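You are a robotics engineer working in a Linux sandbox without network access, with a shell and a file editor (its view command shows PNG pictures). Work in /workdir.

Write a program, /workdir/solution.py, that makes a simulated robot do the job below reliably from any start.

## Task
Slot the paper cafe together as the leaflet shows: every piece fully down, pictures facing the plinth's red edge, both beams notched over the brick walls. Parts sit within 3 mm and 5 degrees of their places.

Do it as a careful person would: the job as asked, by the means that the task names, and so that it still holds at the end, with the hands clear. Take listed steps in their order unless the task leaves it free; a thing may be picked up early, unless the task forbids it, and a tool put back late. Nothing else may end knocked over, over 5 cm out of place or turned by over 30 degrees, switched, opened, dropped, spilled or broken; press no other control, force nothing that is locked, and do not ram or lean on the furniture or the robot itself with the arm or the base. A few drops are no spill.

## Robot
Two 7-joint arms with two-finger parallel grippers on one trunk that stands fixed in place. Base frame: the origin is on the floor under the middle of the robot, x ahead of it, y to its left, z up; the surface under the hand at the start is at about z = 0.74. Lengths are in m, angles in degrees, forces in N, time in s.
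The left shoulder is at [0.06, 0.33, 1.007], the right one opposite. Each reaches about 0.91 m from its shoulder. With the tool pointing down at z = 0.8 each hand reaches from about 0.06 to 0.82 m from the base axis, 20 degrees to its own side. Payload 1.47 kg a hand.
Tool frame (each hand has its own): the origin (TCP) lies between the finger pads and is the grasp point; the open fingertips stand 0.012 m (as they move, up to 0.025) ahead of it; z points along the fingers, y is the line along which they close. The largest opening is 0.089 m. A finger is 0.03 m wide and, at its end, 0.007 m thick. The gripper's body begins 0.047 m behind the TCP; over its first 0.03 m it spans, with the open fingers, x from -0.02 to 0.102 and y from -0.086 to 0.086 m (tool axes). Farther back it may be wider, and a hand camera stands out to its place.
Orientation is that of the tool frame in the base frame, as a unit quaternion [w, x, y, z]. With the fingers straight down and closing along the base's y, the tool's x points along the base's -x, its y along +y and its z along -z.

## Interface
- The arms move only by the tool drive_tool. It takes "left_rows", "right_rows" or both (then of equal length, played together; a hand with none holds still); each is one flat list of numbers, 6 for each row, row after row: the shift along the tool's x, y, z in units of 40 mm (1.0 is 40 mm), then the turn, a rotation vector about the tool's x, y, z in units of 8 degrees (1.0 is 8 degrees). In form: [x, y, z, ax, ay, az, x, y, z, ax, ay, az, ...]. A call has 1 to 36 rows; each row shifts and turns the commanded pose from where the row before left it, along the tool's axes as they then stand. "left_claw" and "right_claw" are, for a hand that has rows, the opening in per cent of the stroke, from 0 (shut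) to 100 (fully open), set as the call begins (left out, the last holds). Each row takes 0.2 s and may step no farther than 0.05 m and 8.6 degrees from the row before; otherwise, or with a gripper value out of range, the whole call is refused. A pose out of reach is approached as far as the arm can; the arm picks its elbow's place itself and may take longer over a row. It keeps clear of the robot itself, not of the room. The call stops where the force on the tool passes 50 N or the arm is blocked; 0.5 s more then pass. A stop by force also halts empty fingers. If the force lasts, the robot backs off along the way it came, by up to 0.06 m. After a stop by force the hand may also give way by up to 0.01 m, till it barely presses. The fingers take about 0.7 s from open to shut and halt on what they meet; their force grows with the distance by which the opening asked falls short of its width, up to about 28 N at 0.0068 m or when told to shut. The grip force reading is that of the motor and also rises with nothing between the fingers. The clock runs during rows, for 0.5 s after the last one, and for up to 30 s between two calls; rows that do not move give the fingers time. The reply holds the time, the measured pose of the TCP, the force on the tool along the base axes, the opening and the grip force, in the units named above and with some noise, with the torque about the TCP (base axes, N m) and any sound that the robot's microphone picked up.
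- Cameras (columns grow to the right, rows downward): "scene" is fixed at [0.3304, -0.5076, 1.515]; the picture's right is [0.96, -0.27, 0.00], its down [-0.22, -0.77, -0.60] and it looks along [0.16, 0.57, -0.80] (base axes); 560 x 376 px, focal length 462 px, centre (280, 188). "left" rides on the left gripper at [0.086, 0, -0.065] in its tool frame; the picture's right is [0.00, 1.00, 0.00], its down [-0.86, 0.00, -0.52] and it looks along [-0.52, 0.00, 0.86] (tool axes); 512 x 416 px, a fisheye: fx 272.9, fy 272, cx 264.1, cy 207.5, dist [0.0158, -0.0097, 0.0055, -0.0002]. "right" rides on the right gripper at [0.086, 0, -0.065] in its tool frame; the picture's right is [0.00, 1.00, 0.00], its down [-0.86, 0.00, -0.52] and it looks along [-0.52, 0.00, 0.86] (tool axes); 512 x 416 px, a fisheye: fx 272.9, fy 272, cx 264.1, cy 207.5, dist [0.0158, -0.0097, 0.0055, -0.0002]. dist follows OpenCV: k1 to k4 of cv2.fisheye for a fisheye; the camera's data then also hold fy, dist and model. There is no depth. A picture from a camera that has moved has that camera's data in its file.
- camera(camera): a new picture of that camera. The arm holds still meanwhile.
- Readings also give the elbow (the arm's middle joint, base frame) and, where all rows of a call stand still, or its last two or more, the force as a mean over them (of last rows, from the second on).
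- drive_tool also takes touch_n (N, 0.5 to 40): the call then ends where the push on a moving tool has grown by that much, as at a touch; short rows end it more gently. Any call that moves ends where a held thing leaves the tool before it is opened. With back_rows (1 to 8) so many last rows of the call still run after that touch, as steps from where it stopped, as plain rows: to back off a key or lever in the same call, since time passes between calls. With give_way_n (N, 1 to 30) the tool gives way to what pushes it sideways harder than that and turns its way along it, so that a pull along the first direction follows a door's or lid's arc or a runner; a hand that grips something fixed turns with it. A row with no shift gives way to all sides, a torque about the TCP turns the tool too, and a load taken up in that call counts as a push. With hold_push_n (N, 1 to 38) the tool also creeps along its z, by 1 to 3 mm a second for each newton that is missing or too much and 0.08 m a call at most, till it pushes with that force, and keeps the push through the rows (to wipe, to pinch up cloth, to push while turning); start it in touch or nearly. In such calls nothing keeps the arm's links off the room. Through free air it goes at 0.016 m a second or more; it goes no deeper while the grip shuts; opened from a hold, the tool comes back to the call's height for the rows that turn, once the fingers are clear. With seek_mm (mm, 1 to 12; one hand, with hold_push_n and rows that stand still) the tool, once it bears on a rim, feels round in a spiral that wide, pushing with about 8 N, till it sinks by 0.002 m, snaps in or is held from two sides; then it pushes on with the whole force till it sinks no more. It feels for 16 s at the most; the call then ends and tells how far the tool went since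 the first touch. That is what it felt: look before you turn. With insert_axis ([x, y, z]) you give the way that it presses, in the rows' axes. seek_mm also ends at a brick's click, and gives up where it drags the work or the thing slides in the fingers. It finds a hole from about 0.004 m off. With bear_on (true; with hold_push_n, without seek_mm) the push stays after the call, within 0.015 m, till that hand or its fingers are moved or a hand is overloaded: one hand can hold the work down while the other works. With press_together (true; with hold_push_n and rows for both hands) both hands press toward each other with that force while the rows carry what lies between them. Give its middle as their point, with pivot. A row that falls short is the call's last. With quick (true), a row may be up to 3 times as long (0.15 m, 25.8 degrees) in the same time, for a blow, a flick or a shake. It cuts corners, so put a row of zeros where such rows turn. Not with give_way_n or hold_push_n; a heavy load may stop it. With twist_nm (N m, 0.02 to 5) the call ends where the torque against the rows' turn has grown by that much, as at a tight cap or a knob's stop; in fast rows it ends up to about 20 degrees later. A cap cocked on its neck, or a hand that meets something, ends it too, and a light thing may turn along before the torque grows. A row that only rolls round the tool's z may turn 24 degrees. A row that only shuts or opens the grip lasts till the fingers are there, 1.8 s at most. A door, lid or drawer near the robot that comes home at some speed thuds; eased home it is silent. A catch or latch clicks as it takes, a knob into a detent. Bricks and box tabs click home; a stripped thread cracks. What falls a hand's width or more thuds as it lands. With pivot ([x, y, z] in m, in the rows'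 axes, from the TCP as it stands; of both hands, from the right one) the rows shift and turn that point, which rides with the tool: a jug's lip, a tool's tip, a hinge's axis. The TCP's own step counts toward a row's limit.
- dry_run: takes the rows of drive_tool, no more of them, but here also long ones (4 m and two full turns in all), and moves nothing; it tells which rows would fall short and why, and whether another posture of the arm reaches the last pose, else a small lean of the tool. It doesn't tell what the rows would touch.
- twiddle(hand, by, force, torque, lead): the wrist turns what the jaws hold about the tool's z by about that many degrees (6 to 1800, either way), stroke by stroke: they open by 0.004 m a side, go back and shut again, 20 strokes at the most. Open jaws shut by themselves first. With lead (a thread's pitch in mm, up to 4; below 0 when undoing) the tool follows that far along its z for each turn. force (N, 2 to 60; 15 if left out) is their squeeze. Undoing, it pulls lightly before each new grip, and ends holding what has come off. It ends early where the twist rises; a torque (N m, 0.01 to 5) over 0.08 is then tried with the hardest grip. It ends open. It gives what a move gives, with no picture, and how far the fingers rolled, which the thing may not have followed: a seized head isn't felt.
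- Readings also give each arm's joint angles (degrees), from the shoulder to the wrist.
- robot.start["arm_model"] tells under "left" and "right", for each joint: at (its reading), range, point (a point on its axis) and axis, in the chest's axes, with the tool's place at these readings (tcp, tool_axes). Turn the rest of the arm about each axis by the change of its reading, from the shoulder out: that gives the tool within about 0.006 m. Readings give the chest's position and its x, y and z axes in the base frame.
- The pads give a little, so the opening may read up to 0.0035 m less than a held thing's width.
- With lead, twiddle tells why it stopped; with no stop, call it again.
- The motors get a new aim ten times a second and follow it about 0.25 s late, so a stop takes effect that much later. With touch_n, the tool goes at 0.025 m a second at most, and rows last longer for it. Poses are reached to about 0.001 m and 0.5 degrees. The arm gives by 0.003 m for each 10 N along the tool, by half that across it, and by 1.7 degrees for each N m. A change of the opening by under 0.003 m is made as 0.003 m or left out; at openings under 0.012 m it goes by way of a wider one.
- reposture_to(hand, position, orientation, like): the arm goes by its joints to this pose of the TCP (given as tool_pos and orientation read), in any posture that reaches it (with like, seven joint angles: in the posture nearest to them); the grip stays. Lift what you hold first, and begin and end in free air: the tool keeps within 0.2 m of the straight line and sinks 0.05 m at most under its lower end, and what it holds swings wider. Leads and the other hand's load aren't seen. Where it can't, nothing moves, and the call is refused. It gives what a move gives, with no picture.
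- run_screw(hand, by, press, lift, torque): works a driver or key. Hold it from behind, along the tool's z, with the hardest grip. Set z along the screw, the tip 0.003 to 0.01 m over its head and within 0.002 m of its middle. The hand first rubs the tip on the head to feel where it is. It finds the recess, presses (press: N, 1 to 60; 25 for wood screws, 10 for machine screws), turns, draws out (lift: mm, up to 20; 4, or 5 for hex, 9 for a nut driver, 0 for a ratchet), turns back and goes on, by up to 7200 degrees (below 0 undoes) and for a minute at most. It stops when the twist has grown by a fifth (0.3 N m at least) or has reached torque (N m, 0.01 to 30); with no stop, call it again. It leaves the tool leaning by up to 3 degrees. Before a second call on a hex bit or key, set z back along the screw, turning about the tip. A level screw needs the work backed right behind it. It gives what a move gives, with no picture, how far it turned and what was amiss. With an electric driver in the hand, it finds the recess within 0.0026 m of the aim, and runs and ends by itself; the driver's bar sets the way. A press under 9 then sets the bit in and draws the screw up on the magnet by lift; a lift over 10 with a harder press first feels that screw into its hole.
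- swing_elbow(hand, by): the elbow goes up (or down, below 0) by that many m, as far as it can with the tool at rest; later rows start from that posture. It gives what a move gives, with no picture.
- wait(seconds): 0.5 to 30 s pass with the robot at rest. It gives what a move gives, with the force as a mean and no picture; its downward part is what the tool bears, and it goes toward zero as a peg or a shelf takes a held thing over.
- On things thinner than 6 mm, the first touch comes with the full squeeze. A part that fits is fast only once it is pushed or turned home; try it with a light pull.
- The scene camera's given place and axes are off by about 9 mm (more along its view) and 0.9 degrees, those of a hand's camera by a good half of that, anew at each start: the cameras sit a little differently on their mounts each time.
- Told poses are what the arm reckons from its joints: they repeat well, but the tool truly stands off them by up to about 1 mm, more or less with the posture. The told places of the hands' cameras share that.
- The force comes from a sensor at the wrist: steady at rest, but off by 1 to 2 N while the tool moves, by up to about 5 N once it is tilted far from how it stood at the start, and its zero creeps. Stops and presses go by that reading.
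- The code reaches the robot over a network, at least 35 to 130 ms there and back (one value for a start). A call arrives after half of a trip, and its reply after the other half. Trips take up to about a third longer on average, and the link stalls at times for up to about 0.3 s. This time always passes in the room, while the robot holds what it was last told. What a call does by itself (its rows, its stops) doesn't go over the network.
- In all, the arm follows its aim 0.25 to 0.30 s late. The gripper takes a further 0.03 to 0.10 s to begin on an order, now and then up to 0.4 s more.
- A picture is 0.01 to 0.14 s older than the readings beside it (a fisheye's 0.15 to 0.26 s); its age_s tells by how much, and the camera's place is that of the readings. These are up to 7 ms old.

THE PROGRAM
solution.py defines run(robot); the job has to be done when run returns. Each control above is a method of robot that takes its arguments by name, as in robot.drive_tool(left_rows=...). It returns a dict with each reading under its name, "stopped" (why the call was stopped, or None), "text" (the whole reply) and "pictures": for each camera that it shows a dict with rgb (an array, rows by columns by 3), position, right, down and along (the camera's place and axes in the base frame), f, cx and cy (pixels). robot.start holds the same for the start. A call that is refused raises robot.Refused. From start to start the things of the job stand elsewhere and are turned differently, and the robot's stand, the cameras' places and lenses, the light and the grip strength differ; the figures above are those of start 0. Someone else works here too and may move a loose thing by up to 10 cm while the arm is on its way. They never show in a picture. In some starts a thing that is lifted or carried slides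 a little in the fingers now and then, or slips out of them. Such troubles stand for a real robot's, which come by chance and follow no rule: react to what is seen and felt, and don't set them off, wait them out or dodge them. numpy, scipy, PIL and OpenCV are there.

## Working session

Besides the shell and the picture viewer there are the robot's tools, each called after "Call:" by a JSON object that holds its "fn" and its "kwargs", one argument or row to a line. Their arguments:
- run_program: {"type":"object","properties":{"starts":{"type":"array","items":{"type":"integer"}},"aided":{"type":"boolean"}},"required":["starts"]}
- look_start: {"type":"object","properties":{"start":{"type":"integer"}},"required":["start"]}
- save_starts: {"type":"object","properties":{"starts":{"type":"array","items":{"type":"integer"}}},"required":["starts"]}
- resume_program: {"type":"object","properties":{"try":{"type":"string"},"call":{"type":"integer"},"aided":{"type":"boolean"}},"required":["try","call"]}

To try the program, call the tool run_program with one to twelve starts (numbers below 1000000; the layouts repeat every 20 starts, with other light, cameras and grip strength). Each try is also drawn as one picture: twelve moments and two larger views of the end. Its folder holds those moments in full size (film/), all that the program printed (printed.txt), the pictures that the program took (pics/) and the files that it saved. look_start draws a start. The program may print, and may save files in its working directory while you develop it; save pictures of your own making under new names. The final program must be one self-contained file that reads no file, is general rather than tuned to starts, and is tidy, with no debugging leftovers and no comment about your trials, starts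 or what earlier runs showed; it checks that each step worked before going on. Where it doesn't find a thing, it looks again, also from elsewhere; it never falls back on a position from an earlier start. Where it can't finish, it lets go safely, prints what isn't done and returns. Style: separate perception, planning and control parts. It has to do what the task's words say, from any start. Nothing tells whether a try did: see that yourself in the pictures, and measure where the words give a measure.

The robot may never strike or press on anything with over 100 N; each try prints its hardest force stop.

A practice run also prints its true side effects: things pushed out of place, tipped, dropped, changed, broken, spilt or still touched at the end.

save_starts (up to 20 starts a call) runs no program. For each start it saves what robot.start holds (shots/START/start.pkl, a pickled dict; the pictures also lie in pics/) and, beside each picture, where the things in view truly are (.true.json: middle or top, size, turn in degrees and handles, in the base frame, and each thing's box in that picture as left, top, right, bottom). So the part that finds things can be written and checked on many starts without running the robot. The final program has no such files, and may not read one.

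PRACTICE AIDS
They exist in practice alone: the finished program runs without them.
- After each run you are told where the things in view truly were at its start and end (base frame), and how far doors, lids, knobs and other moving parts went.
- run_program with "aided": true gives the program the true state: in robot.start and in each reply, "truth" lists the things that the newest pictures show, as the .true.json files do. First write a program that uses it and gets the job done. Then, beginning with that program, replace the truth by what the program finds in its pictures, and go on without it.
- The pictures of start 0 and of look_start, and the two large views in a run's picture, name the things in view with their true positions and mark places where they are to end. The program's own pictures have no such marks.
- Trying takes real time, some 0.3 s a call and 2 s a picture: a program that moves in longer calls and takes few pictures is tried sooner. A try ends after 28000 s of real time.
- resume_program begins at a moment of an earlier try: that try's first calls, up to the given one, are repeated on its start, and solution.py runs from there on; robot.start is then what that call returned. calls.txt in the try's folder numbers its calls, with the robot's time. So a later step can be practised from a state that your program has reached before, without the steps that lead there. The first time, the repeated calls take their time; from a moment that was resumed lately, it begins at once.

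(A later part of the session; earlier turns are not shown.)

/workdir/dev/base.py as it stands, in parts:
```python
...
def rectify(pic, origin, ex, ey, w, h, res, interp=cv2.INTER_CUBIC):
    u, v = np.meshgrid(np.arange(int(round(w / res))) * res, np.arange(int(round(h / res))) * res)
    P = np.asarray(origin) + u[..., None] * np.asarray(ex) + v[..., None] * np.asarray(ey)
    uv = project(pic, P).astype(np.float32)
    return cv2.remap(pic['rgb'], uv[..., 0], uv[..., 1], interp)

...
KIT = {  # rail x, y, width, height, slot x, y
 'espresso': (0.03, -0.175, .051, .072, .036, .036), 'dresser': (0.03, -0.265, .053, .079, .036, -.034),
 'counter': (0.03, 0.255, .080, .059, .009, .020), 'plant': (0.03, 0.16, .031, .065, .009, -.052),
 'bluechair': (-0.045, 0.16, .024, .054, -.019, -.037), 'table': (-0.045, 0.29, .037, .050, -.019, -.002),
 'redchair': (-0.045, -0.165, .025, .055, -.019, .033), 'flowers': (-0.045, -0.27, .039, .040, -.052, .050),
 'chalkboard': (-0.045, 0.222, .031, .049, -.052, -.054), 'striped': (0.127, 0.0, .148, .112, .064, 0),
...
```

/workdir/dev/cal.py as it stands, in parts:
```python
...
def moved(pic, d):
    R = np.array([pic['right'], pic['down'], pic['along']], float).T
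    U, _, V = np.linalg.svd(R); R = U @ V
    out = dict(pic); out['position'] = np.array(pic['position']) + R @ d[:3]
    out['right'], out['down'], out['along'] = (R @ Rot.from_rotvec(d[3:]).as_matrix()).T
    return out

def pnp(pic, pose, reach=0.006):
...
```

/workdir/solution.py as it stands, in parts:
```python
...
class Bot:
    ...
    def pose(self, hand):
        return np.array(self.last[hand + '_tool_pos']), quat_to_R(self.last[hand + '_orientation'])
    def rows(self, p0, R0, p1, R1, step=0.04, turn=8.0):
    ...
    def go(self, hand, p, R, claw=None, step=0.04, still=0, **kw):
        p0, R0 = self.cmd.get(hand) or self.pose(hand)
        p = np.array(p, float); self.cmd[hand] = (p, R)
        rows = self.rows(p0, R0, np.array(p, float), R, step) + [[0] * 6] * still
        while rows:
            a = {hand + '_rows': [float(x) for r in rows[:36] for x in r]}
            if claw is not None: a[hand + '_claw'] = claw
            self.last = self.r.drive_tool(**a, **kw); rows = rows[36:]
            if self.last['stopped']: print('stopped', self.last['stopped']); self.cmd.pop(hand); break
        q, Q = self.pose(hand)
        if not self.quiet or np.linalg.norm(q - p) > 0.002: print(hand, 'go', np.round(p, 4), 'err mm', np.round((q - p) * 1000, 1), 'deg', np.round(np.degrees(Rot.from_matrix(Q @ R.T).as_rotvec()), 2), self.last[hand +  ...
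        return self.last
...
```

Call:
{"fn": "run_program", "kwargs": {
  "starts": [12]
}}

```text
start 12: the program ran to its end; ended at 482 s after 297 calls; force stops 0; side effects: none; picture: runs/007_start12/film.png
truly, at the start (base frame, m): espresso machine cutout middle [0.6, -0.265, 0.787], turned -90.0 degrees; dresser cutout middle [0.6, -0.355, 0.79], turned -90.0 degrees; counter cutout middle [0.6, 0.165, 0.781], turned -90.0 degrees; pot plant cutout middle [0.6, 0.07, 0.783], turned -90.0 degrees; red chair cutout middle [0.525, -0.255, 0.778], turned -90.0 degrees; round table cutout middle [0.525, 0.2, 0.776], turned -90.0 degrees; blue chair cutout middle [0.525, 0.07, 0.778], turned -90.0 degrees; flower box cutout middle [0.525, -0.36, 0.771], turned -90.0 degrees; chalkboard cutout middle [0.525, 0.132, 0.775], turned -90.0 degrees; striped wall cutout middle [0.697, -0.09, 0.807], turned -90.0 degrees; brick wall cutout middle [0.69, 0.132, 0.807], turned -90.0 degrees; brick wall cutout middle [0.69, -0.312, 0.807], turned -90.0 degrees; bunting beam cutout middle [0.46, 0.132, 0.764], turned -90.0 degrees; awning beam cutout middle [0.46, -0.312, 0.77], turned -90.0 degrees; chequered plinth middle [0.57, -0.09, 0.759], turned -90.0 degrees; blue project board middle [0.575, -0.09, 0.751], turned -90.0 degrees
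truly, at the end (base frame, m): espresso machine cutout middle [0.599, -0.261, 0.787], turned -90.0 degrees; dresser cutout middle [0.598, -0.353, 0.79], turned -90.0 degrees; counter cutout middle [0.6, 0.173, 0.781], turned -90.0 degrees; pot plant cutout middle [0.6, 0.066, 0.783], turned -90.0 degrees; red chair cutout middle [0.525, -0.255, 0.778], turned -90.0 degrees; round table cutout middle [0.525, 0.205, 0.776], turned -90.0 degrees; blue chair cutout middle [0.525, 0.033, 0.763], turned 90.0 degrees; flower box cutout middle [0.525, -0.36, 0.771], turned -90.0 degrees; chalkboard cutout middle [0.54, 0.141, 0.76], turned 8.0 degrees; striped wall cutout middle [0.695, -0.086, 0.807], turned -90.0 degrees; brick wall cutout middle [0.689, 0.132, 0.807], turned -90.0 degrees; brick wall cutout middle [0.69, -0.313, 0.807], turned -90.0 degrees; bunting beam cutout middle [0.46, 0.131, 0.764], turned -90.0 degrees; awning beam cutout middle [0.46, -0.311, 0.77], turned -90.0 degrees; chequered plinth middle [0.57, -0.09, 0.759], turned -90.0 degrees; blue project board middle [0.575, -0.09, 0.751], turned -90.0 degrees
e row's line, as far along as the tool got
left go [0.525 0.2   0.815] err mm [-0.2 -0.7 14.3] deg [0.   0.16 0.  ] [2.2, 14.2, 13.8, 124.2, -4.9, 42.2, -70.8] F [-0.7, 0.3, 1.3] gap 0.0032 24.7 t 372.6
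table back [-0.2 -0.7 12.3] [-0.7, 0.3, 1.3]
stopped in row 2 (left hand): it sank and bears again, or is held from two sides; the commanded pose is now the measured one [0.5 4.3 0.7] [('stopped', 'stopped in row 2 (left hand): it sank and bears again, or is held from two sides; the commanded pose is now the measured one'), ('t', 378.5), ('the left tool went since the first touch', [0.0003, 0.0052, -0.0112]), ('stopped in row 2 (left hand)', 'it sank and bears again, or is held from two sides; the commanded pose is now the measured one'), ('pictures', {})]
chalkboard grip 0.0032 25.4 [-0.48, 0.24, 0.24]
stopped stopped in row 4 (left hand): the held thing left the tool; the commanded pose is now the measured one
left go [0.525 0.    0.966] err mm [ 0.2 26.9 -4.3] deg [ 0.08 -0.08 -0.16] [14.3, 17.7, 21.8, 96.7, -7.2, 67.0, -52.2] F [-0.3, 0.1, 0.0] gap 0.0 22.9 t 391.6
chalkboard back [ 0.4  0.1 -2.1] [-0.3, 0.0, 0.0]
brickL grip 0.0028 25.6 [-0.46, 0.02, 0.0]
left go [0.69  0.132 0.895] err mm [0.9 0.1 2.5] deg [-0.16 -0.32  0.16] [8.0, 43.1, 15.1, 67.8, -10.9, 70.1, -67.0] F [-0.5, 0.1, 0.9] gap 0.0028 25.0 t 435.2
brickL back [ 0.  -0.2 -0.1] [0.0, -0.7, 2.4]
bunting grip 0.0028 25.1 [-0.26, 0.09, 0.12]
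stopped stopped in row 1 (left hand): the force on the tool changed by as much as was asked; the commanded pose now lies on the row's line, as far along as the tool got
left go [0.46  0.132 0.792] err mm [ 0.7 -0.1 13.4] deg [ 0.08 -0.08  0.32] [6.6, 11.8, 19.6, 133.0, -6.8, 36.0, -58.4] F [-0.2, 0.3, 0.1] gap 0.0028 24.4 t 471.6
bunting back [ 0.7 -0.1 11.4] [-0.2, 0.3, 0.1]
stopped in row 2 (left hand): it sank and bears again, or is held from two sides; the commanded pose is now the measured one [-0.6 -0.7 -0.1] [('stopped', 'stopped in row 2 (left hand): it sank and bears again, or is held from two sides; the commanded pose is now the measured one'), ('t', 476.7), ('the left tool went since the first touch', [-0.0014, -0.0005, -0.0114]), ('stopped in row 2 (left hand)', 'it sank and bears again, or is held from two sides; the commanded pose is now the measured one'), ('pictures', {})]
right go [ 0.35 -0.28  1.02] err mm [-3.   0.7 -0.1] deg [ 0.23 -0.11 -0.11] [47.9, -43.6, -28.1, 140.2, -19.1, 80.3, -149.8] F [-0.8, 0.3, -0.5] gap 0.0888 0.0 t 481.9
```

```bash
cd /workdir; grep -v "^left go\|^right go" runs/007_start12/printed.txt | cut -c1-130 | sed 's/the force on the tool changed by.*/touch/; s/it sank and bears again.*/sank/' ; python3 -c "
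import pickle, cv2, numpy as np
S=pickle.load(open('runs/007_start12/shots.pkl','rb'))
seen=set(); ims=[]
for s in S:
    t=s['tag']
    if t in ('cal','rail','bg') or t.endswith('own') or t in seen: continue
    seen.add(t); i=s['rgb'][::-1,::-1,::-1][70:370,80:430]
    i=np.ascontiguousarray((255*(i/255.)**0.7).astype(np.uint8)); cv2.putText(i,t,(5,20),0,0.7,(0,0,255),2); ims.append(i)
while len(ims)%5: ims.append(ims[0]*0)
cv2.imwrite('view/a.png',np.vstack([np.hstack(ims[r*5:r*5+5]) for r in range(len(ims)//5)]))
"
```

```text
espresso grip 0.0032 25.4 [0.01, 0.13, 0.05]
stopped stopped in row 1 (right hand): touch
espresso back [ 0.4  0.8 11.4] [0.1, 0.1, -0.1]
stopped in row 2 (right hand): sank
dresser grip 0.0028 25.4 [-0.03, 0.21, 0.98]
stopped stopped in row 1 (right hand): touch
dresser back [ 0.5  0.2 10.7] [-0.1, -0.1, 0.4]
None [ 3.9  4.8 -0.4] [('stopped', None), ('t', 107.4), ('the right tool went since the first touch', [0.0028, 0.0046, -0.0004]), 
redchair grip 0.0032 24.5 [0.14, 0.21, -0.08]
stopped stopped in row 1 (right hand): touch
redchair back [ 1.8  3.  -3.3] [-0.4, 0.1, 0.3]
flowers grip 0.0032 24.7 [1.04, 0.41, 0.04]
stopped stopped in row 1 (right hand): touch
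flowers back [ 0.1  0.  -1.2] [0.5, -0.3, 0.3]
striped grip 0.0032 25.2 [1.14, 0.22, -0.09]
stopped stopped in row 1 (right hand): touch
striped back [-4.  -4.7  8.2] [0.0, 0.2, 0.6]
None [-1.2 -2.3  7.7] [('stopped', None), ('t', 193.0), ('the right tool went since the first touch', [0.0023, 0.0027, -0.0005]), 
brickR grip 0.0032 24.6 [0.89, 0.17, -0.11]
stopped stopped in row 1 (right hand): touch
brickR back [ 0.4 -1.2 -4.5] [-0.1, -0.4, 0.6]
awning grip 0.0032 25.1 [0.55, -0.04, -0.21]
stopped stopped in row 1 (right hand): touch
awning back [-0.9  0.1  9.7] [-0.6, -0.3, 1.8]
stopped in row 2 (right hand): sank
counter grip 0.0028 24.8 [-0.31, 0.08, 0.25]
stopped stopped in row 4 (left hand): the held thing left the tool; the commanded pose is now the measured one
stopped stopped in row 1 (left hand): touch
counter back [0.  0.3 5. ] [-0.5, 0.0, 0.4]
None [ 4.5 -2.9  3.2] [('stopped', None), ('t', 303.7), ('the left tool went since the first touch', [0.0029, -0.0018, -0.001]), (
plant grip 0.0032 25.1 [0.36, 0.21, 0.19]
stopped stopped in row 1 (left hand): touch
plant back [-1.7 -0.8  7.3] [-0.4, 0.1, 0.2]
stopped in row 2 (left hand): sank
bluechair grip 0.0028 24.8 [-0.52, 0.28, 0.39]
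stopped stopped in row 1 (left hand): touch
bluechair back [ 0.9 -0.6  0.4] [-0.2, 0.1, 0.9]
table grip 0.0032 25.2 [0.16, 0.29, 0.1]
stopped stopped in row 1 (left hand): touch
table back [-0.2 -0.7 12.3] [-0.7, 0.3, 1.3]
stopped in row 2 (left hand): sank
chalkboard grip 0.0032 25.4 [-0.48, 0.24, 0.24]
stopped stopped in row 4 (left hand): the held thing left the tool; the commanded pose is now the measured one
chalkboard back [ 0.4  0.1 -2.1] [-0.3, 0.0, 0.0]
brickL grip 0.0028 25.6 [-0.46, 0.02, 0.0]
brickL back [ 0.  -0.2 -0.1] [0.0, -0.7, 2.4]
bunting grip 0.0028 25.1 [-0.26, 0.09, 0.12]
stopped stopped in row 1 (left hand): touch
bunting back [ 0.7 -0.1 11.4] [-0.2, 0.3, 0.1]
stopped in row 2 (left hand): sank
```

View /workdir/view/a.png

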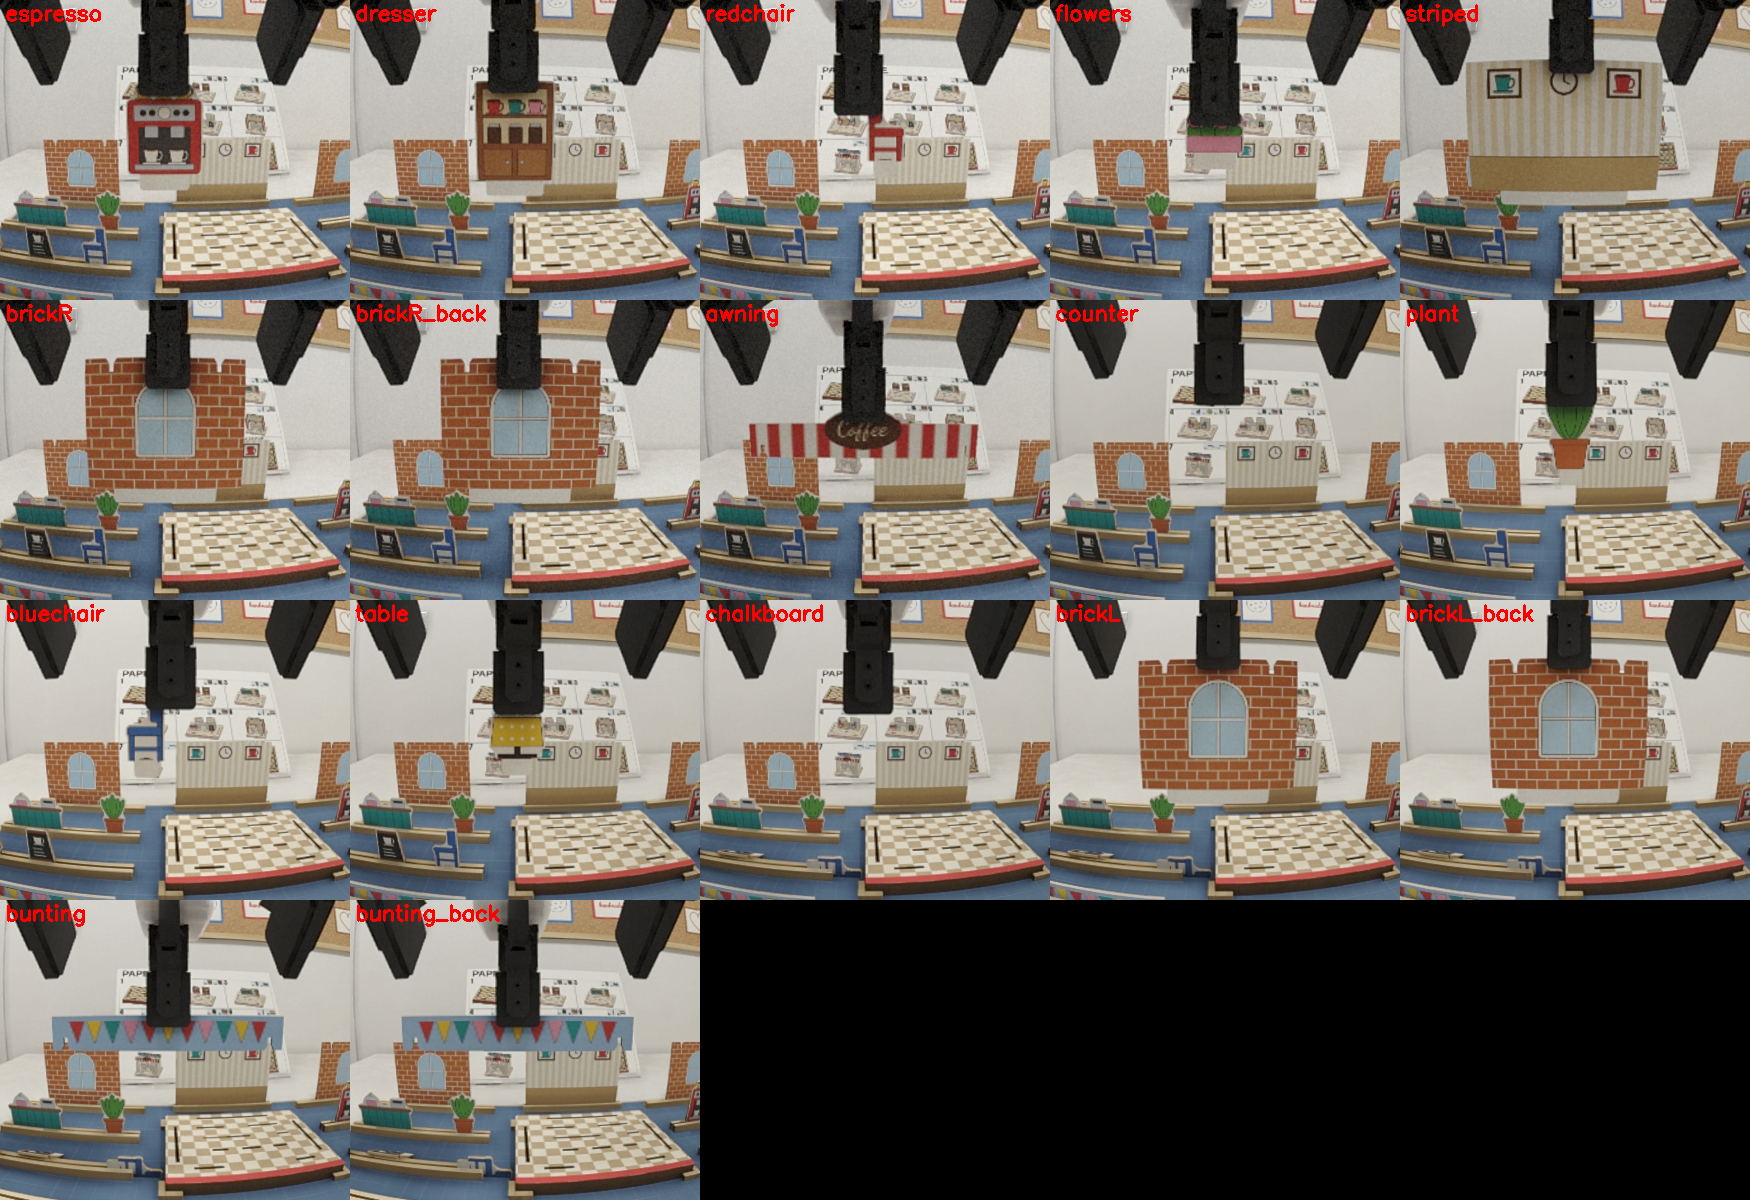

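```bash
cd /workdir; cat runs/007_start12/printed.txt | sed 's/the force on the tool changed by.*/touch/; s/it sank and bears again.*/sank/; s/deg \[.*F/F/' | cut -c1-110 | awk '!/ go / || c++%3==0' | head -90
```

```text
espresso grip 0.0032 25.4 [0.01, 0.13, 0.05]
stopped stopped in row 1 (right hand): touch
right go [ 0.6   -0.265  0.837] err mm [ 0.4  0.8 13.4] F [0.1, 0.1, -0.1] gap 0.0032 25.3 t 63.3
espresso back [ 0.4  0.8 11.4] [0.1, 0.1, -0.1]
stopped in row 2 (right hand): sank
dresser grip 0.0028 25.4 [-0.03, 0.21, 0.98]
stopped stopped in row 1 (right hand): touch
dresser back [ 0.5  0.2 10.7] [-0.1, -0.1, 0.4]
None [ 3.9  4.8 -0.4] [('stopped', None), ('t', 107.4), ('the right tool went since the first touch', [0.0028,
right go [ 0.6   -0.355  0.976] err mm [-0.4  1.8 -3.7] F [0.2, -0.2, 0.4] gap 0.0128 0.0 t 111.3
right go [ 0.525 -0.24   0.822] err mm [ 1.3  3.2 -3.4] F [0.2, 0.2, -0.1] gap 0.0032 24.5 t 116.8
redchair grip 0.0032 24.5 [0.14, 0.21, -0.08]
right go [0.475  0.     0.9435] err mm [ 3.2  3.8 -2.9] F [0.1, -0.1, -0.1] gap 0.0032 24.9 t 122.9
right go [ 0.525 -0.24   0.952] err mm [ 0.6  2.7 -3.9] F [0.0, 0.0, 0.3] gap 0.0032 25.0 t 127.3
stopped stopped in row 1 (right hand): touch
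redchair back [ 1.8  3.  -3.3] [-0.4, 0.1, 0.3]
flowers grip 0.0032 24.7 [1.04, 0.41, 0.04]
stopped stopped in row 1 (right hand): touch
flowers back [ 0.1  0.  -1.2] [0.5, -0.3, 0.3]
right go [ 0.697 -0.09   1.009] err mm [-4.3 -3.3 -2.1] F [0.0, 1.3, 0.2] gap 0.0128 0.0 t 160.4
striped grip 0.0032 25.2 [1.14, 0.22, -0.09]
right go [ 0.697 -0.09   1.009] err mm [-4.1 -4.6 -2. ] F [0.2, 0.4, 0.0] gap 0.0028 24.7 t 166.0
right go [0.502 0.    0.972] err mm [-4.1 -4.9 -2.1] F [0.1, 0.1, -0.4] gap 0.0028 25.2 t 170.5
right go [ 0.697 -0.09   0.895] err mm [-4.4 -4.9 -3.2] F [0.2, 0.3, -1.2] gap 0.0028 24.9 t 174.7
stopped stopped in row 1 (right hand): touch
striped back [-4.  -4.7  8.2] [0.0, 0.2, 0.6]
None [-1.2 -2.3  7.7] [('stopped', None), ('t', 193.0), ('the right tool went since the first touch', [0.0023,
right go [ 0.697 -0.09   1.009] err mm [ -0.9  -1.5 -14.7] F [0.0, 0.0, -0.3] gap 0.0128 0.2 t 196.2
right go [ 0.69  -0.312  0.879] err mm [  0.1  -1.6 -15.6] F [1.2, 0.0, -0.1] gap 0.0032 24.6 t 201.6
brickR grip 0.0032 24.6 [0.89, 0.17, -0.11]
right go [0.5   0.    0.972] err mm [ -2.5  -2.5 -13.9] F [0.2, 0.0, 0.0] gap 0.0028 24.7 t 207.3
right go [0.6   0.    0.972] err mm [ -2.2  -2.4 -14.2] F [0.3, 0.1, -0.5] gap 0.0028 24.9 t 212.9
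right go [0.6   0.    0.972] err mm [ -2.7  -1.5 -14. ] F [0.2, 0.3, -0.1] gap 0.0028 24.4 t 218.9
right go [0.55  0.    1.029] err mm [ -2.   -2.8 -13.6] F [0.0, 0.0, -0.1] gap 0.0028 24.5 t 225.9
stopped stopped in row 1 (right hand): touch
right go [ 0.69  -0.312  0.877] err mm [ 0.4 -1.2 -2.5] F [-0.1, -0.4, 0.6] gap 0.0028 25.2 t 230.9
brickR back [ 0.4 -1.2 -4.5] [-0.1, -0.4, 0.6]
awning grip 0.0032 25.1 [0.55, -0.04, -0.21]
stopped stopped in row 1 (right hand): touch
awning back [-0.9  0.1  9.7] [-0.6, -0.3, 1.8]
stopped in row 2 (right hand): sank
counter grip 0.0028 24.8 [-0.31, 0.08, 0.25]
stopped stopped in row 4 (left hand): the held thing left the tool; the commanded pose is now the measured one
stopped stopped in row 1 (left hand): touch
left go [0.6   0.165 0.824] err mm [0.  0.3 7. ] F [-0.5, 0.0, 0.4] gap 0.0 22.7 t 286.5
counter back [0.  0.3 5. ] [-0.5, 0.0, 0.4]
None [ 4.5 -2.9  3.2] [('stopped', None), ('t', 303.7), ('the left tool went since the first touch', [0.0029, 
left go [0.6   0.07  0.962] err mm [-1.  -1.1 -3.3] F [-0.4, 0.0, -0.1] gap 0.0128 0.1 t 308.2
plant grip 0.0032 25.1 [0.36, 0.21, 0.19]
left go [0.6   0.07  0.962] err mm [-0.5 -1.1 -3.9] F [-0.6, 0.4, 0.2] gap 0.0032 25.1 t 314.6
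left go [0.477  0.     0.9485] err mm [-0.7 -0.5 -3.5] F [-0.5, 0.3, 0.4] gap 0.0032 25.2 t 318.6
left go [0.6   0.07  0.848] err mm [-0.5 -1.  -4. ] F [-0.6, 0.1, 0.3] gap 0.0028 25.5 t 322.1
stopped stopped in row 1 (left hand): touch
plant back [-1.7 -0.8  7.3] [-0.4, 0.1, 0.2]
stopped in row 2 (left hand): sank
bluechair grip 0.0028 24.8 [-0.52, 0.28, 0.39]
stopped stopped in row 1 (left hand): touch
bluechair back [ 0.9 -0.6  0.4] [-0.2, 0.1, 0.9]
table grip 0.0032 25.2 [0.16, 0.29, 0.1]
stopped stopped in row 1 (left hand): touch
left go [0.525 0.2   0.815] err mm [-0.2 -0.7 14.3] F [-0.7, 0.3, 1.3] gap 0.0032 24.7 t 372.6
table back [-0.2 -0.7 12.3] [-0.7, 0.3, 1.3]
stopped in row 2 (left hand): sank
chalkboard grip 0.0032 25.4 [-0.48, 0.24, 0.24]
stopped stopped in row 4 (left hand): the held thing left the tool; the commanded pose is now the measured one
chalkboard back [ 0.4  0.1 -2.1] [-0.3, 0.0, 0.0]
brickL grip 0.0028 25.6 [-0.46, 0.02, 0.0]
brickL back [ 0.  -0.2 -0.1] [0.0, -0.7, 2.4]
bunting grip 0.0028 25.1 [-0.26, 0.09, 0.12]
stopped stopped in row 1 (left hand): touch
left go [0.46  0.132 0.792] err mm [ 0.7 -0.1 13.4] F [-0.2, 0.3, 0.1] gap 0.0028 24.4 t 471.6
bunting back [ 0.7 -0.1 11.4] [-0.2, 0.3, 0.1]
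stopped in row 2 (left hand): sank
```

```bash
cd /workdir; cat >> dev/cal.py <<'EOF'

def mount_from(shots, hand, pose):
    ds = []
    for s in shots:
        if s['tag'] == 'cal' and s['cam'] == hand:
            for dd in [[0,0,0],[.005,0,0],[-.005,0,0],[0,.005,0],[0,-.005,0],[.005,.005,0],[-.005,-.005,0],[.005,-.005,0],[-.005,.005,0]]:
                p, o, e = pnp(moved(s, np.r_[dd, 0, 0, 0]), pose, 0.004)
                if p is not None and len(o) > 35 and np.linalg.norm(p['position'] - s['position']) < 0.014: break
            R0 = np.array([s['right'], s['down'], s['along']]).T; R1 = np.array([p['right'], p['down'], p['along']]).T
            ds.append(np.r_[R0.T @ (p['position'] - s['position']), Rot.from_matrix(R0.T @ R1).as_rotvec()])
    return np.mean(ds, 0)
EOF
cat > /tmp/t.py <<'EOF'
exec(open('dev/base.py').read()); exec(open('dev/cal.py').read())
np.set_printoptions(precision=2,suppress=True,linewidth=200)
S=pickle.load(open('runs/007_start12/shots.pkl','rb'))
pose=np.array([0.57,-0.09,0.767,0])
M={h:mount_from(S,h,pose) for h in ('left','right')}
print({h:m*1000 for h,m in M.items()})
out=[]
for name in ('brickL','bunting','awning','striped'):
    s=[s for s in S if s['tag']==name][0]; hold='left' if s['cam']=='right' else 'right'
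    t=np.array(s['reading'][hold+'_tool_pos']); H=0.125 if KIT[name][3]>0.1 else 0.05
    im=rectify(moved(s,M[s['cam']]),t+[-0.0015,0.1,-0.012],[0,-1,0],[0,0,-1],0.2,H,0.0002)
    im=np.ascontiguousarray((255*(im/255.)**0.7).astype(np.uint8))
    for k in range(0,1000,50): cv2.line(im,(k,0),(k,8),(0,0,255),1)
    out.append(im)
cv2.imwrite('view/a.png',np.hstack([np.vstack(out[:2]),np.vstack(out[:1:-1])])[:,:,::-1])
EOF
python3 /tmp/t.py
```

```text
{'left': array([-2.24,  1.48, -5.02,  7.4 , -2.6 , -2.74]), 'right': array([  1.31,  -3.2 ,  -2.68, -10.59,   0.3 ,   1.07])}
```

View /workdir/view/a.png

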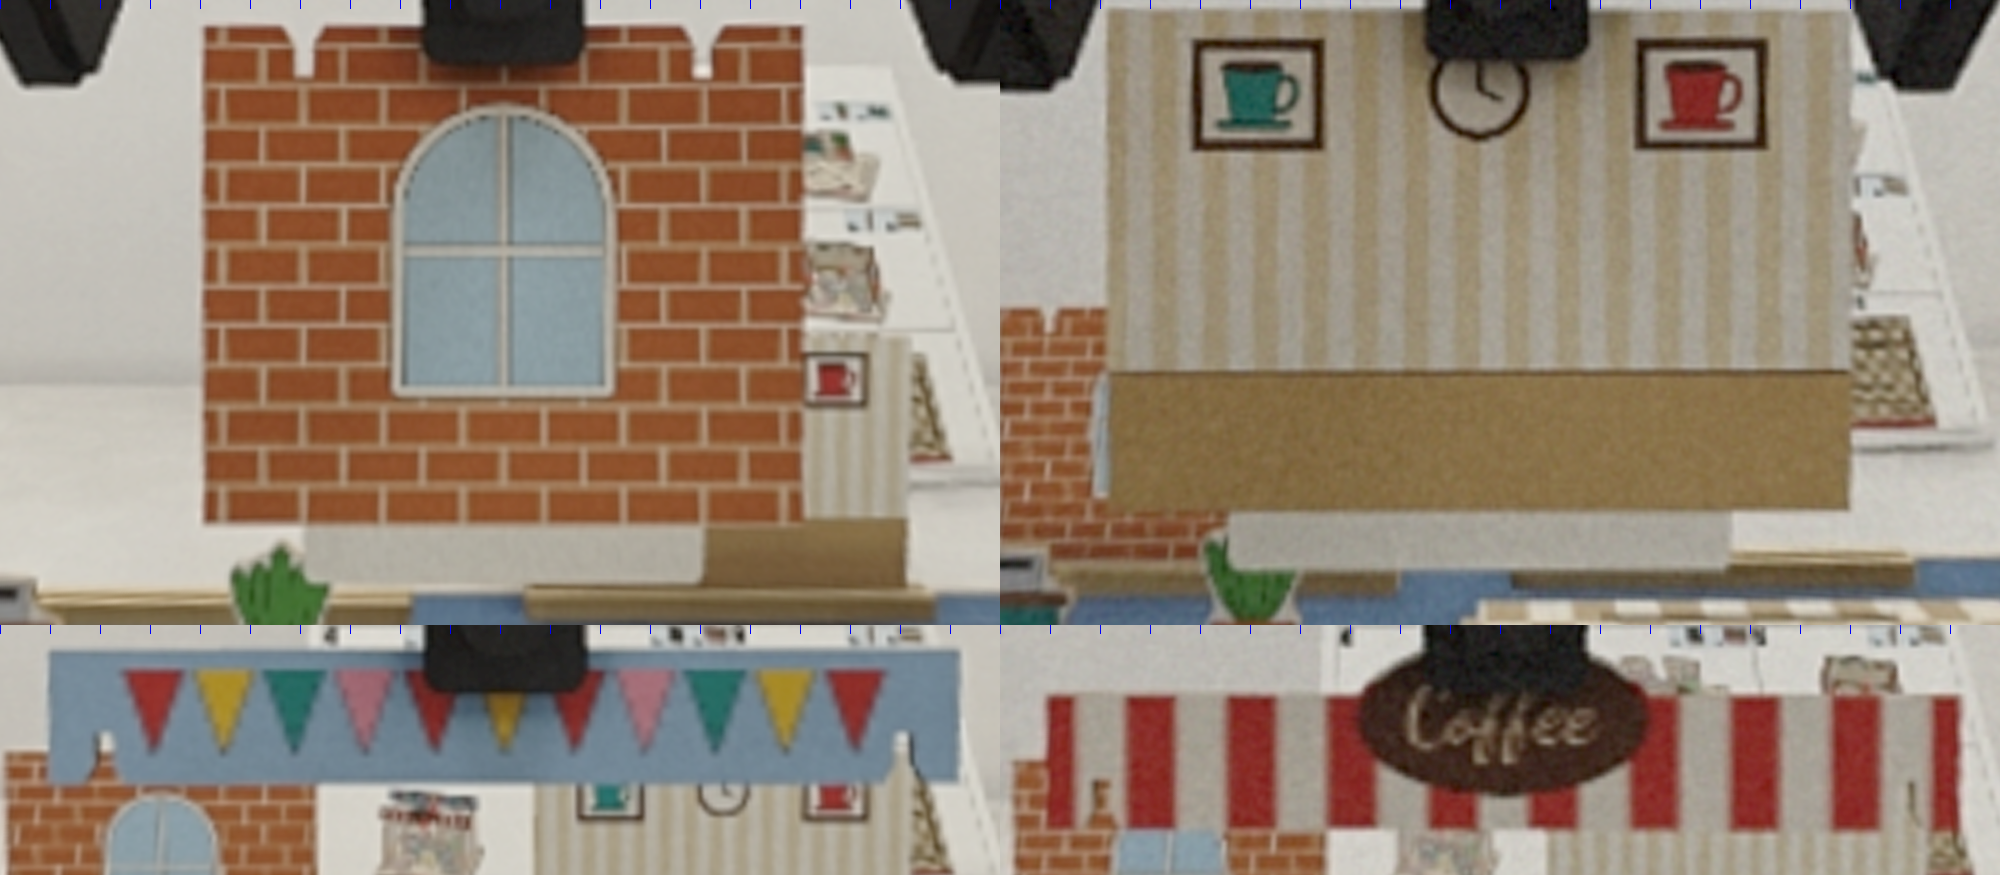

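```bash
cd /workdir/dev && cat > proto.py <<'EOF'
import pickle
import numpy as np
import cv2
from scipy.optimize import least_squares
from scipy.spatial.transform import Rotation
np.set_printoptions(precision=2, suppress=True, linewidth=200)
MM = 0.001

def pose(position=(0, 0, 0), turn=(0, 0, 0)):
    T = np.eye(4); T[:3, 3] = position
    T[:3, :3] = Rotation.from_rotvec(turn, degrees=True).as_matrix()
    return T
def unpose(T):
    return np.r_[T[:3, 3], Rotation.from_matrix(T[:3, :3]).as_rotvec(degrees=True)]
inv = np.linalg.inv
def apply(T, P): return np.asarray(P) @ T[:3, :3].T + T[:3, 3]
def raised(T, dz): return pose((0, 0, dz)) @ T
def blend(A, B, k):
    d = unpose(inv(A) @ B) * k
    return A @ pose(d[:3], d[3:])
DOWN = pose(turn=(0, 180, 0))

class View:
    def __init__(self, pic, tool):
        self.rgb = pic['rgb']; self.focal = np.array([pic['f'], pic.get('fy', pic['f'])]); self.centre = np.array([pic['cx'], pic['cy']]); self.dist = pic.get('dist')
        self.told = np.eye(4); self.told[:3, :3] = Rotation.from_matrix(np.column_stack([pic['right'], pic['down'], pic['along']])).as_matrix(); self.told[:3, 3] = pic['position']
        self.tool = tool
    def pixels(self, Q):
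        r = np.hypot(Q[..., 0], Q[..., 1]) + 1e-12; th = np.arctan2(r, Q[..., 2])
        s = th * np.polyval([*self.dist[::-1], 1.0], th * th) / r
        return Q[..., :2] * s[..., None] * self.focal + self.centre
    def sample(self, Q):
        uv = self.pixels(Q).astype(np.float32)
        return cv2.remap(self.rgb, uv[..., 0], uv[..., 1], cv2.INTER_LINEAR)

def corners(view, T, reach, res=0.4 * MM):
    n = int(4.5 * MM / res); s = int(reach / res)
    g = np.arange(-n, n + 1); tpl = cv2.GaussianBlur(np.outer(np.sign(g), np.sign(g)).astype(np.float32), (0, 0), 1.5)
    g = np.arange(-n - s, n + s + 1) * res
    grid = np.stack([*np.meshgrid(g, g, indexing='ij'), np.zeros((len(g), len(g)))], -1)
    P, U = [], []
    for i in range(-3, 5):
        for j in range(-5, 6):
            c = np.array([i * 0.015, j * 0.015, 0])
            m = cv2.matchTemplate(view.sample(apply(T, grid + c)).astype(np.float32).mean(2), tpl * (-1) ** (i + j), cv2.TM_CCOEFF_NORMED)
            a, b = np.unravel_index(m.argmax(), m.shape)
            if m[a, b] < 0.88 or min(a, b) == 0 or max(a, b) == 2 * s: continue
            da = 0.5 * (m[a - 1, b] - m[a + 1, b]) / (m[a - 1, b] - 2 * m[a, b] + m[a + 1, b])
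            db = 0.5 * (m[a, b - 1] - m[a, b + 1]) / (m[a, b - 1] - 2 * m[a, b] + m[a, b + 1])
            P.append(c); U.append(view.pixels(apply(T, c + [(a + da - s) * res, (b + db - s) * res, 0])))
    return np.array(P), np.array(U)

def pnp(view, T):
    best = max((corners(view, T @ pose((dx, dy, 0)), 4 * MM) for dx, dy in [(0, 0), (.007, 0), (-.007, 0), (0, .007), (0, -.007)]), key=lambda o: len(o[0]))
    P, U = best
    for it in range(2):
        r = least_squares(lambda d: (view.pixels(apply(T @ pose(d[:3], d[3:]), P)) - U).ravel(), np.zeros(6), loss='soft_l1', f_scale=0.2, x_scale=[1e-3] * 3 + [.3] * 3)
        T = T @ pose(r.x[:3], r.x[3:])
        P, U = corners(view, T, 1.6 * MM)
    return T, P, U

class Arm:
    def __init__(self, rig, name):
        self.rig = rig; self.name = name; self.s = 1 if name == 'left' else -1
        self.resync()
    def read(self, key): return self.rig.last[f'{self.name}_{key}']
    @property
    def pose(self):
        w, x, y, z = self.read('orientation')
        T = np.eye(4); T[:3, :3] = Rotation.from_quat([x, y, z, w]).as_matrix(); T[:3, 3] = self.read('tool_pos')
        return T
    def resync(self, doubt=1.0): self.aim = self.pose; self.doubt = doubt
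    def drive(self, goals, claw=None, step=0.045, still=0, contact=False, **kw):
        rows = []; at = self.aim; travel = 0
        for G in goals:
            d = unpose(inv(at) @ G); dist = np.linalg.norm(d[:3]); travel += dist
            roll = np.linalg.norm(d[3:5]) < 1e-3 and dist < 1e-6
            n = int(max(1, np.ceil(dist / step), np.ceil(np.linalg.norm(d[3:]) / 8.4)))
            A = at
            for k in range(1, n + 1):
                B = blend(A, G, k / n); d = unpose(inv(at) @ B); at = B
                rows.append(np.r_[d[:3] / 0.04, d[3:] / 8])
        rows += [np.zeros(6)] * still
        if claw is not None: kw[self.name + '_claw'] = claw
        for i in range(0, len(rows), 36):
            r = self.rig.last = self.rig.robot.drive_tool(**{self.name + '_rows': np.ravel(rows[i:i + 36]).tolist()}, **kw)
            self.rig.calls += 1
            if r['stopped']:
                self.resync(0.1 if 'measured one' in r['stopped'] else 1.0)
                if 'as was asked' not in r['stopped']: print('  !!', self.rig.calls, r['t'], r['stopped'], self.pose[:3, 3] * 1000)
                return r['stopped']
        self.aim = at
        if not contact:
            if np.linalg.norm(self.pose[:3, 3] - at[:3, 3]) > 1.8 * MM:
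                print('  off', self.name, (self.pose[:3, 3] - at[:3, 3]) * 1000, at[:3, 3] * 1000); self.resync()
            else:
                self.doubt += (travel / 0.15) ** 2; k = self.doubt / (self.doubt + 1)
                self.aim = blend(self.aim, self.pose, k); self.doubt *= 1 - k
    def look(self, tag=''):
        got = self.rig.robot.camera(camera=self.name); self.rig.calls += 1
        pic = got['pictures'][self.name]
        self.rig.shots.append(dict(pic, tag=tag, cam=self.name, reading={k: v for k, v in self.rig.last.items() if k != 'pictures'}, truth=got.get('truth')))
        return View(pic, self.pose)

class Rig:
    def __init__(self, robot):
        self.robot = robot; self.last = robot.start; self.shots = []; self.calls = 0
        self.arms = [Arm(self, 'left'), Arm(self, 'right')]

KIT = {  # rail x, y, height, grip y, grip z, slot x, y, z, yaw
 'espresso': (30, -175, 72, 0, 48, 36, 36, -12, 0), 'dresser': (30, -265, 79, 0, 55, 36, -34, -12, 0),
 'counter': (30, 255, 59, 0, 36, 9, 20, -12, 0), 'plant': (30, 160, 65, 0, 38, 9, -52, -12, 0),
 'bluechair': (-45, 160, 54, 0, 24, -19, -37, -12, 0), 'table': (-45, 290, 50, 0, 26, -19, -2, -12, 0),
 'redchair': (-45, -165, 55, 0, 24, -19, 33, -12, 0), 'flowers': (-45, -270, 40, 0, 20, -52, 50, -12, 0),
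 'chalkboard': (-45, 222, 49, 0, 26, -52, -54, -12, 0),
 'brickL': (120, 222, 112, 0, 85, 0, 80, -12, 90), 'brickR': (120, -222, 112, 0, 85, 0, -80, -12, 90), 'striped': (127, 0, 112, 0, 85, 64, 0, -12, 0),
 'bunting': (-110, 222, 27, 0, 14, 40, 0, 80, 0), 'awning': (-110, -222, 38, 0, 16, -40, 0, 80, 0)}

def home(arm): return pose((0.33, arm.s * 0.30, 1.03), (0, 0, arm.s * 30)) @ DOWN

def calibrate(arm, P0):
    obs = []
    for yaw, off in [(20, (0.01, 0, .17)), (65, (0, 0, .12)), (110, (-0.02, 0, .15)), (155, (0, 0, .16)), (200, (-0.01, 0, .15))]:
        arm.drive([P0 @ pose(off, (0, 0, arm.s * yaw)) @ DOWN], claw=12, still=2)
        v = arm.look('cal'); T, P, U = pnp(v, inv(v.told) @ P0); obs.append((v, P, U))
    X0 = inv(v.tool) @ v.told
    def f(x):
        X = X0 @ pose(x[:3], x[3:6]); Pl = P0 @ pose(x[6:9], (0, 0, x[9]))
        return np.concatenate([(v.pixels(apply(inv(v.tool @ X) @ Pl, P)) - U).ravel() for v, P, U in obs])
    r = least_squares(f, np.zeros(10), x_scale='jac'); x = r.x
    arm.X = X0 @ pose(x[:3], x[3:6]); arm.plinth = P0 @ pose(x[6:9], (0, 0, x[9]))
    print(arm.name, 'mount', x[:3] * 1000, x[3:6], 'plinth', x[6:9] * 1000, round(x[9], 2), 'rms', round(np.sqrt(np.mean(r.fun ** 2)), 2), [len(o[1]) for o in obs])
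    arm.drive([P0 @ pose((-0.05, 0, .2), (0, 0, arm.s * 110)) @ DOWN, home(arm)])

def insert(arm, S, G, depth, name):
    """S: seated piece pose, G: tool in piece frame"""
    def where(): return (inv(S) @ arm.pose @ inv(G))[:3, 3] * 1000
    log = []
    for dx in (0, 0.5, -0.5, 1.0, -1.0, 0.25, -0.25, 1.5, -1.5, 0.75, -0.75):
        at = lambda z: S @ pose((dx * MM, 0, z * MM)) @ G
        arm.drive([at(depth + 2.5)], step=0.02)
        stop = arm.drive([at(depth - 4)], step=1.3 * MM, touch_n=4, contact=True)
        log.append(where())
        if not stop or where()[2] < depth - 2.5:
            stop = arm.drive([at(-2)], step=2 * MM, touch_n=5, contact=True)
            log.append(where())
            if where()[2] < 1.5: break
    print(name, 'pokes', *log, 'F', arm.read('force'), 'call', arm.rig.calls)

def run(robot):
    rig = Rig(robot)
    t = [t for t in robot.start['truth'] if 'plinth' in t['name']][0]
    P0 = pose(np.array(t['centre']) + [0, 0, 0.008])
    for arm in sorted(rig.arms, key=lambda a: a.read('joint angles')[6]):
        H = home(arm); x, y, z, w = Rotation.from_matrix(H[:3, :3]).as_quat()
        rig.last = robot.reposture_to(hand=arm.name, position=H[:3, 3].tolist(), orientation=[w, x, y, z], like=[20, -30, -10, 135, 0, 70, -130]); arm.resync(); rig.calls += 1
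    for arm in rig.arms: calibrate(arm, P0)
    for name, (rx, ry, h, gy, gz, sx, sy, sz, syaw) in KIT.items():
        def reach(a): return max(np.linalg.norm(apply(P0, np.array(q) * MM)[:2] - [0.06, a.s * 0.33]) for q in ((rx, ry, 0), (sx, sy, 0)))
        arm, other = sorted(rig.arms, key=lambda a: reach(a) - 0.02 * a.s * np.sign(ry))
        G = pose((0, gy * MM, (gz + 25) * MM), (0, 0, arm.s * 90)) @ DOWN
        Rl = arm.plinth @ pose((rx * MM, ry * MM, -0.016)); S = arm.plinth @ pose(np.array([sx, sy, sz]) * MM, (0, 0, arm.s * syaw))
        top = lambda T, z: raised(T, arm.plinth[2, 3] + z - T[2, 3])
        clear = 0.12 if h > 100 or sz > 0 else 0.08
        if np.linalg.norm(other.pose[:3, 3] - home(other)[:3, 3]) > 0.01: other.drive([raised(other.aim, 0.04), home(other)])
        arm.drive([top(Rl, 0.13) @ G, raised(Rl, h * MM - gz * MM + 0.01) @ G], claw=12)
        arm.drive([Rl @ G], step=0.015)
        arm.drive([], claw=0, still=3, contact=True)
        depth = 12 if sz < 0 else 20
        hover = raised(S, (depth + 10) * MM)
        stop = arm.drive([raised(Rl, 0.02) @ G], step=0.01) or arm.drive([top(Rl, clear) @ G, top(S, clear) @ G, hover @ G])
        if stop or arm.read('finger_gap') < 0.002:
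            print(name, 'LOST'); arm.look(name + '_lost'); arm.drive([top(arm.aim, 0.25)]); arm.look(name + '_lost')
            print([(t['name'], t['centre'], t['yaw'], t['tilt']) for t in rig.shots[-1]['truth'] if t['tilt'] != 0 or abs(t['yaw'] + 90) > 2]); continue
        a = other.s * (45 if syaw else 15)
        aimp = apply(P0, (sx * MM, sy * MM, 0))
        cam = aimp + [-0.225 * np.cos(np.radians(a)), 0.225 * np.sin(np.radians(a)), 0.13 if sz < 0 else 0.17]
        O = pose(cam, (0, 0, -a * 0.6)) @ pose(turn=(0, -28, 0)) @ DOWN @ pose((-0.086, 0, 0.064))
        other.drive([raised(O, 0.04), O], claw=100, still=1)
        other.look(name); arm.look(name + '_own')
        insert(arm, S, G, depth, name)
        arm.drive([], claw=12, still=3, contact=True)
        arm.drive([raised(arm.aim, 0.04)], step=0.02)
        arm.drive([top(arm.aim, 0.22)])
        other.look(name + '_done')
        arm.drive([home(arm)])
    pickle.dump(rig.shots, open('shots.pkl', 'wb'))
EOF
cp proto.py ../solution.py
```

```text
(no output)
```

Call:
{"fn": "run_program", "kwargs": {
  "starts": [14],
  "aided": true
}}

```text
start 14: the program ran to its end; ended at 429 s after 289 calls; force stops 0; side effects: none; picture: runs/008_start14/film.png
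truly, at the start (base frame, m): espresso machine cutout middle [0.55, -0.215, 0.787], turned -90.0 degrees; dresser cutout middle [0.55, -0.305, 0.79], turned -90.0 degrees; counter cutout middle [0.55, 0.215, 0.781], turned -90.0 degrees; pot plant cutout middle [0.55, 0.12, 0.783], turned -90.0 degrees; red chair cutout middle [0.475, -0.205, 0.778], turned -90.0 degrees; round table cutout middle [0.475, 0.25, 0.776], turned -90.0 degrees; blue chair cutout middle [0.475, 0.12, 0.778], turned -90.0 degrees; flower box cutout middle [0.475, -0.31, 0.771], turned -90.0 degrees; chalkboard cutout middle [0.475, 0.182, 0.775], turned -90.0 degrees; striped wall cutout middle [0.647, -0.04, 0.807], turned -90.0 degrees; brick wall cutout middle [0.64, 0.182, 0.807], turned -90.0 degrees; brick wall cutout middle [0.64, -0.262, 0.807], turned -90.0 degrees; bunting beam cutout middle [0.41, 0.182, 0.764], turned -90.0 degrees; awning beam cutout middle [0.41, -0.262, 0.77], turned -90.0 degrees; chequered plinth middle [0.52, -0.04, 0.759], turned -90.0 degrees; blue project board middle [0.525, -0.04, 0.751], turned -90.0 degrees
truly, at the end (base frame, m): espresso machine cutout middle [0.554, -0.004, 0.792], turned -90.0 degrees; dresser cutout middle [0.554, -0.073, 0.795], turned -90.0 degrees; counter cutout middle [0.55, 0.215, 0.781], turned -90.0 degrees; pot plant cutout middle [0.526, -0.091, 0.788], turned -90.0 degrees; red chair cutout middle [0.499, -0.006, 0.783], turned -90.0 degrees; round table cutout middle [0.475, 0.251, 0.776], turned -90.0 degrees; blue chair cutout middle [0.499, -0.076, 0.783], turned -90.0 degrees; flower box cutout middle [0.466, 0.011, 0.776], turned -91.0 degrees; chalkboard cutout middle [0.474, 0.183, 0.775], turned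 -90.0 degrees; striped wall cutout middle [0.582, -0.039, 0.811], turned -91.0 degrees; brick wall cutout middle [0.638, 0.182, 0.807], turned -90.0 degrees; brick wall cutout middle [0.518, -0.117, 0.811], turned 180.0 degrees; bunting beam cutout middle [0.409, 0.183, 0.764], turned -90.0 degrees; awning beam cutout middle [0.479, -0.033, 0.853], turned -90.0 degrees; chequered plinth middle [0.518, -0.039, 0.759], turned -90.0 degrees; blue project board middle [0.523, -0.04, 0.751], turned -90.0 degrees
-1.34 -1.24] [554.93 -74.66 842.64]
dresser pokes [ 0.17  0.   11.36] [ 0.24 -0.37 11.36] [-0.56  0.5  10.76] [ 1.35  0.63 11.46] [-0.43  0.23 10.96] [ 0.69  0.64 11.36] [-0.83 -0.26 10.56] [ 1.62 -0.13 11.16] [-1.28  0.01  7.86] [-1.1   0.7  -0.04] F [-1.0, -0.2, 3.3] call 72
counter LOST
[('espresso machine cutout', [0.556, -0.004, 0.792], -90.0, 3), ('dresser cutout', [0.553, -0.074, 0.795], -90.0, 3)]
plant pokes [ 0.14  0.84 11.5 ] [ 0.74 -0.32 11.6 ] [-0.97  0.05 11.1 ] [ 1.24 -0.52 11.7 ] [-0.97 -0.25  8.7 ] [-0.67  0.25  0.2 ] F [-0.2, 1.0, 3.4] call 104
bluechair pokes [ 0.5   1.17 12.2 ] [ 0.44 -0.25 12.1 ] [-0.99 -0.24  8.1 ] [-0.42 -0.42  0.6 ] F [-1.2, 1.4, 3.5] call 125
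table LOST
  off left [-1.39 -0.05 -1.6 ] [ 499.79  -41.65 1040.8 ]
[('espresso machine cutout', [0.556, -0.004, 0.792], -90.0, 3), ('dresser cutout', [0.556, -0.074, 0.795], -90.0, 3), ('pot plant cutout', [0.526, -0.092, 0.788], -90.0, 2)]
  off left [-1.5 -0.9  0.8] [ 330.  300. 1030.]
redchair pokes [ 0.5   0.44 11.46] [-0.32  0.45 11.26] [-1.4   0.31  8.56] [-1.4   0.61 -0.04] F [-0.8, 0.0, 0.2] call 155
  off left [ 1.06  1.34 -0.57] [355.34  51.66 880.87]
flowers pokes [-0.69 -0.02 10.66] [ 0.82  0.48 11.56] [-0.88 -0.52 10.56] [ 1.13  0.29 11.36] [-1.31  0.03  7.46] [-1.51  0.22 -0.24] F [-0.2, -0.3, 0.5] call 180
chalkboard LOST
[('espresso machine cutout', [0.556, -0.004, 0.792], -90.0, 3), ('dresser cutout', [0.556, -0.074, 0.795], -90.0, 3), ('pot plant cutout', [0.526, -0.092, 0.788], -90.0, 3)]
brickL LOST
[('espresso machine cutout', [0.556, -0.004, 0.792], -90.0, 3), ('dresser cutout', [0.556, -0.074, 0.795], -90.0, 3), ('pot plant cutout', [0.526, -0.092, 0.788], -90.0, 3), ('brick wall cutout', [0.638, 0.182, 0.807], -90.0, 1)]
brickR pokes [-0.52  0.65 10.86] [ 0.05 -0.67  9.86] [-0.62  0.45 10.26] [ 1.34 -0.15 12.06] [-0.69 -0.07  9.76] [-0.27 -0.43  9.86] [ 0.21 -0.8   0.66] F [-0.1, 0.2, 0.3] call 223
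  off left [ 0.26  1.44 -1.77] [471.34   1.66 880.87]
striped pokes [-0.62  0.17  9.36] [-0.5  -0.44  8.66] [ 1.62 -0.12 11.46] [-0.96 -0.19  8.86] [-0.66 -0.39  8.06] [ 1.61  0.48 11.36] [-1.2   0.16  8.86] [-2.32 -0.25  8.37] [ 0.51  0.67 11.46] [ 0.26  0.01 11.66] [ 1.81 -0.51 11.26] [-2.21 -0.06  8.96] [-2.45  0.19 -0.14] F [0.4, -0.3, 0.5] call 259
bunting LOST
[('brick wall cutout', [0.638, 0.182, 0.807], -90.0, 2), ('brick wall cutout', [0.518, -0.119, 0.811], 180.0, 0)]
awning pokes [-0.31  0.02 15.56] [-0.26  0.31  0.26] F [-1.0, 0.0, 4.5] call 284
```

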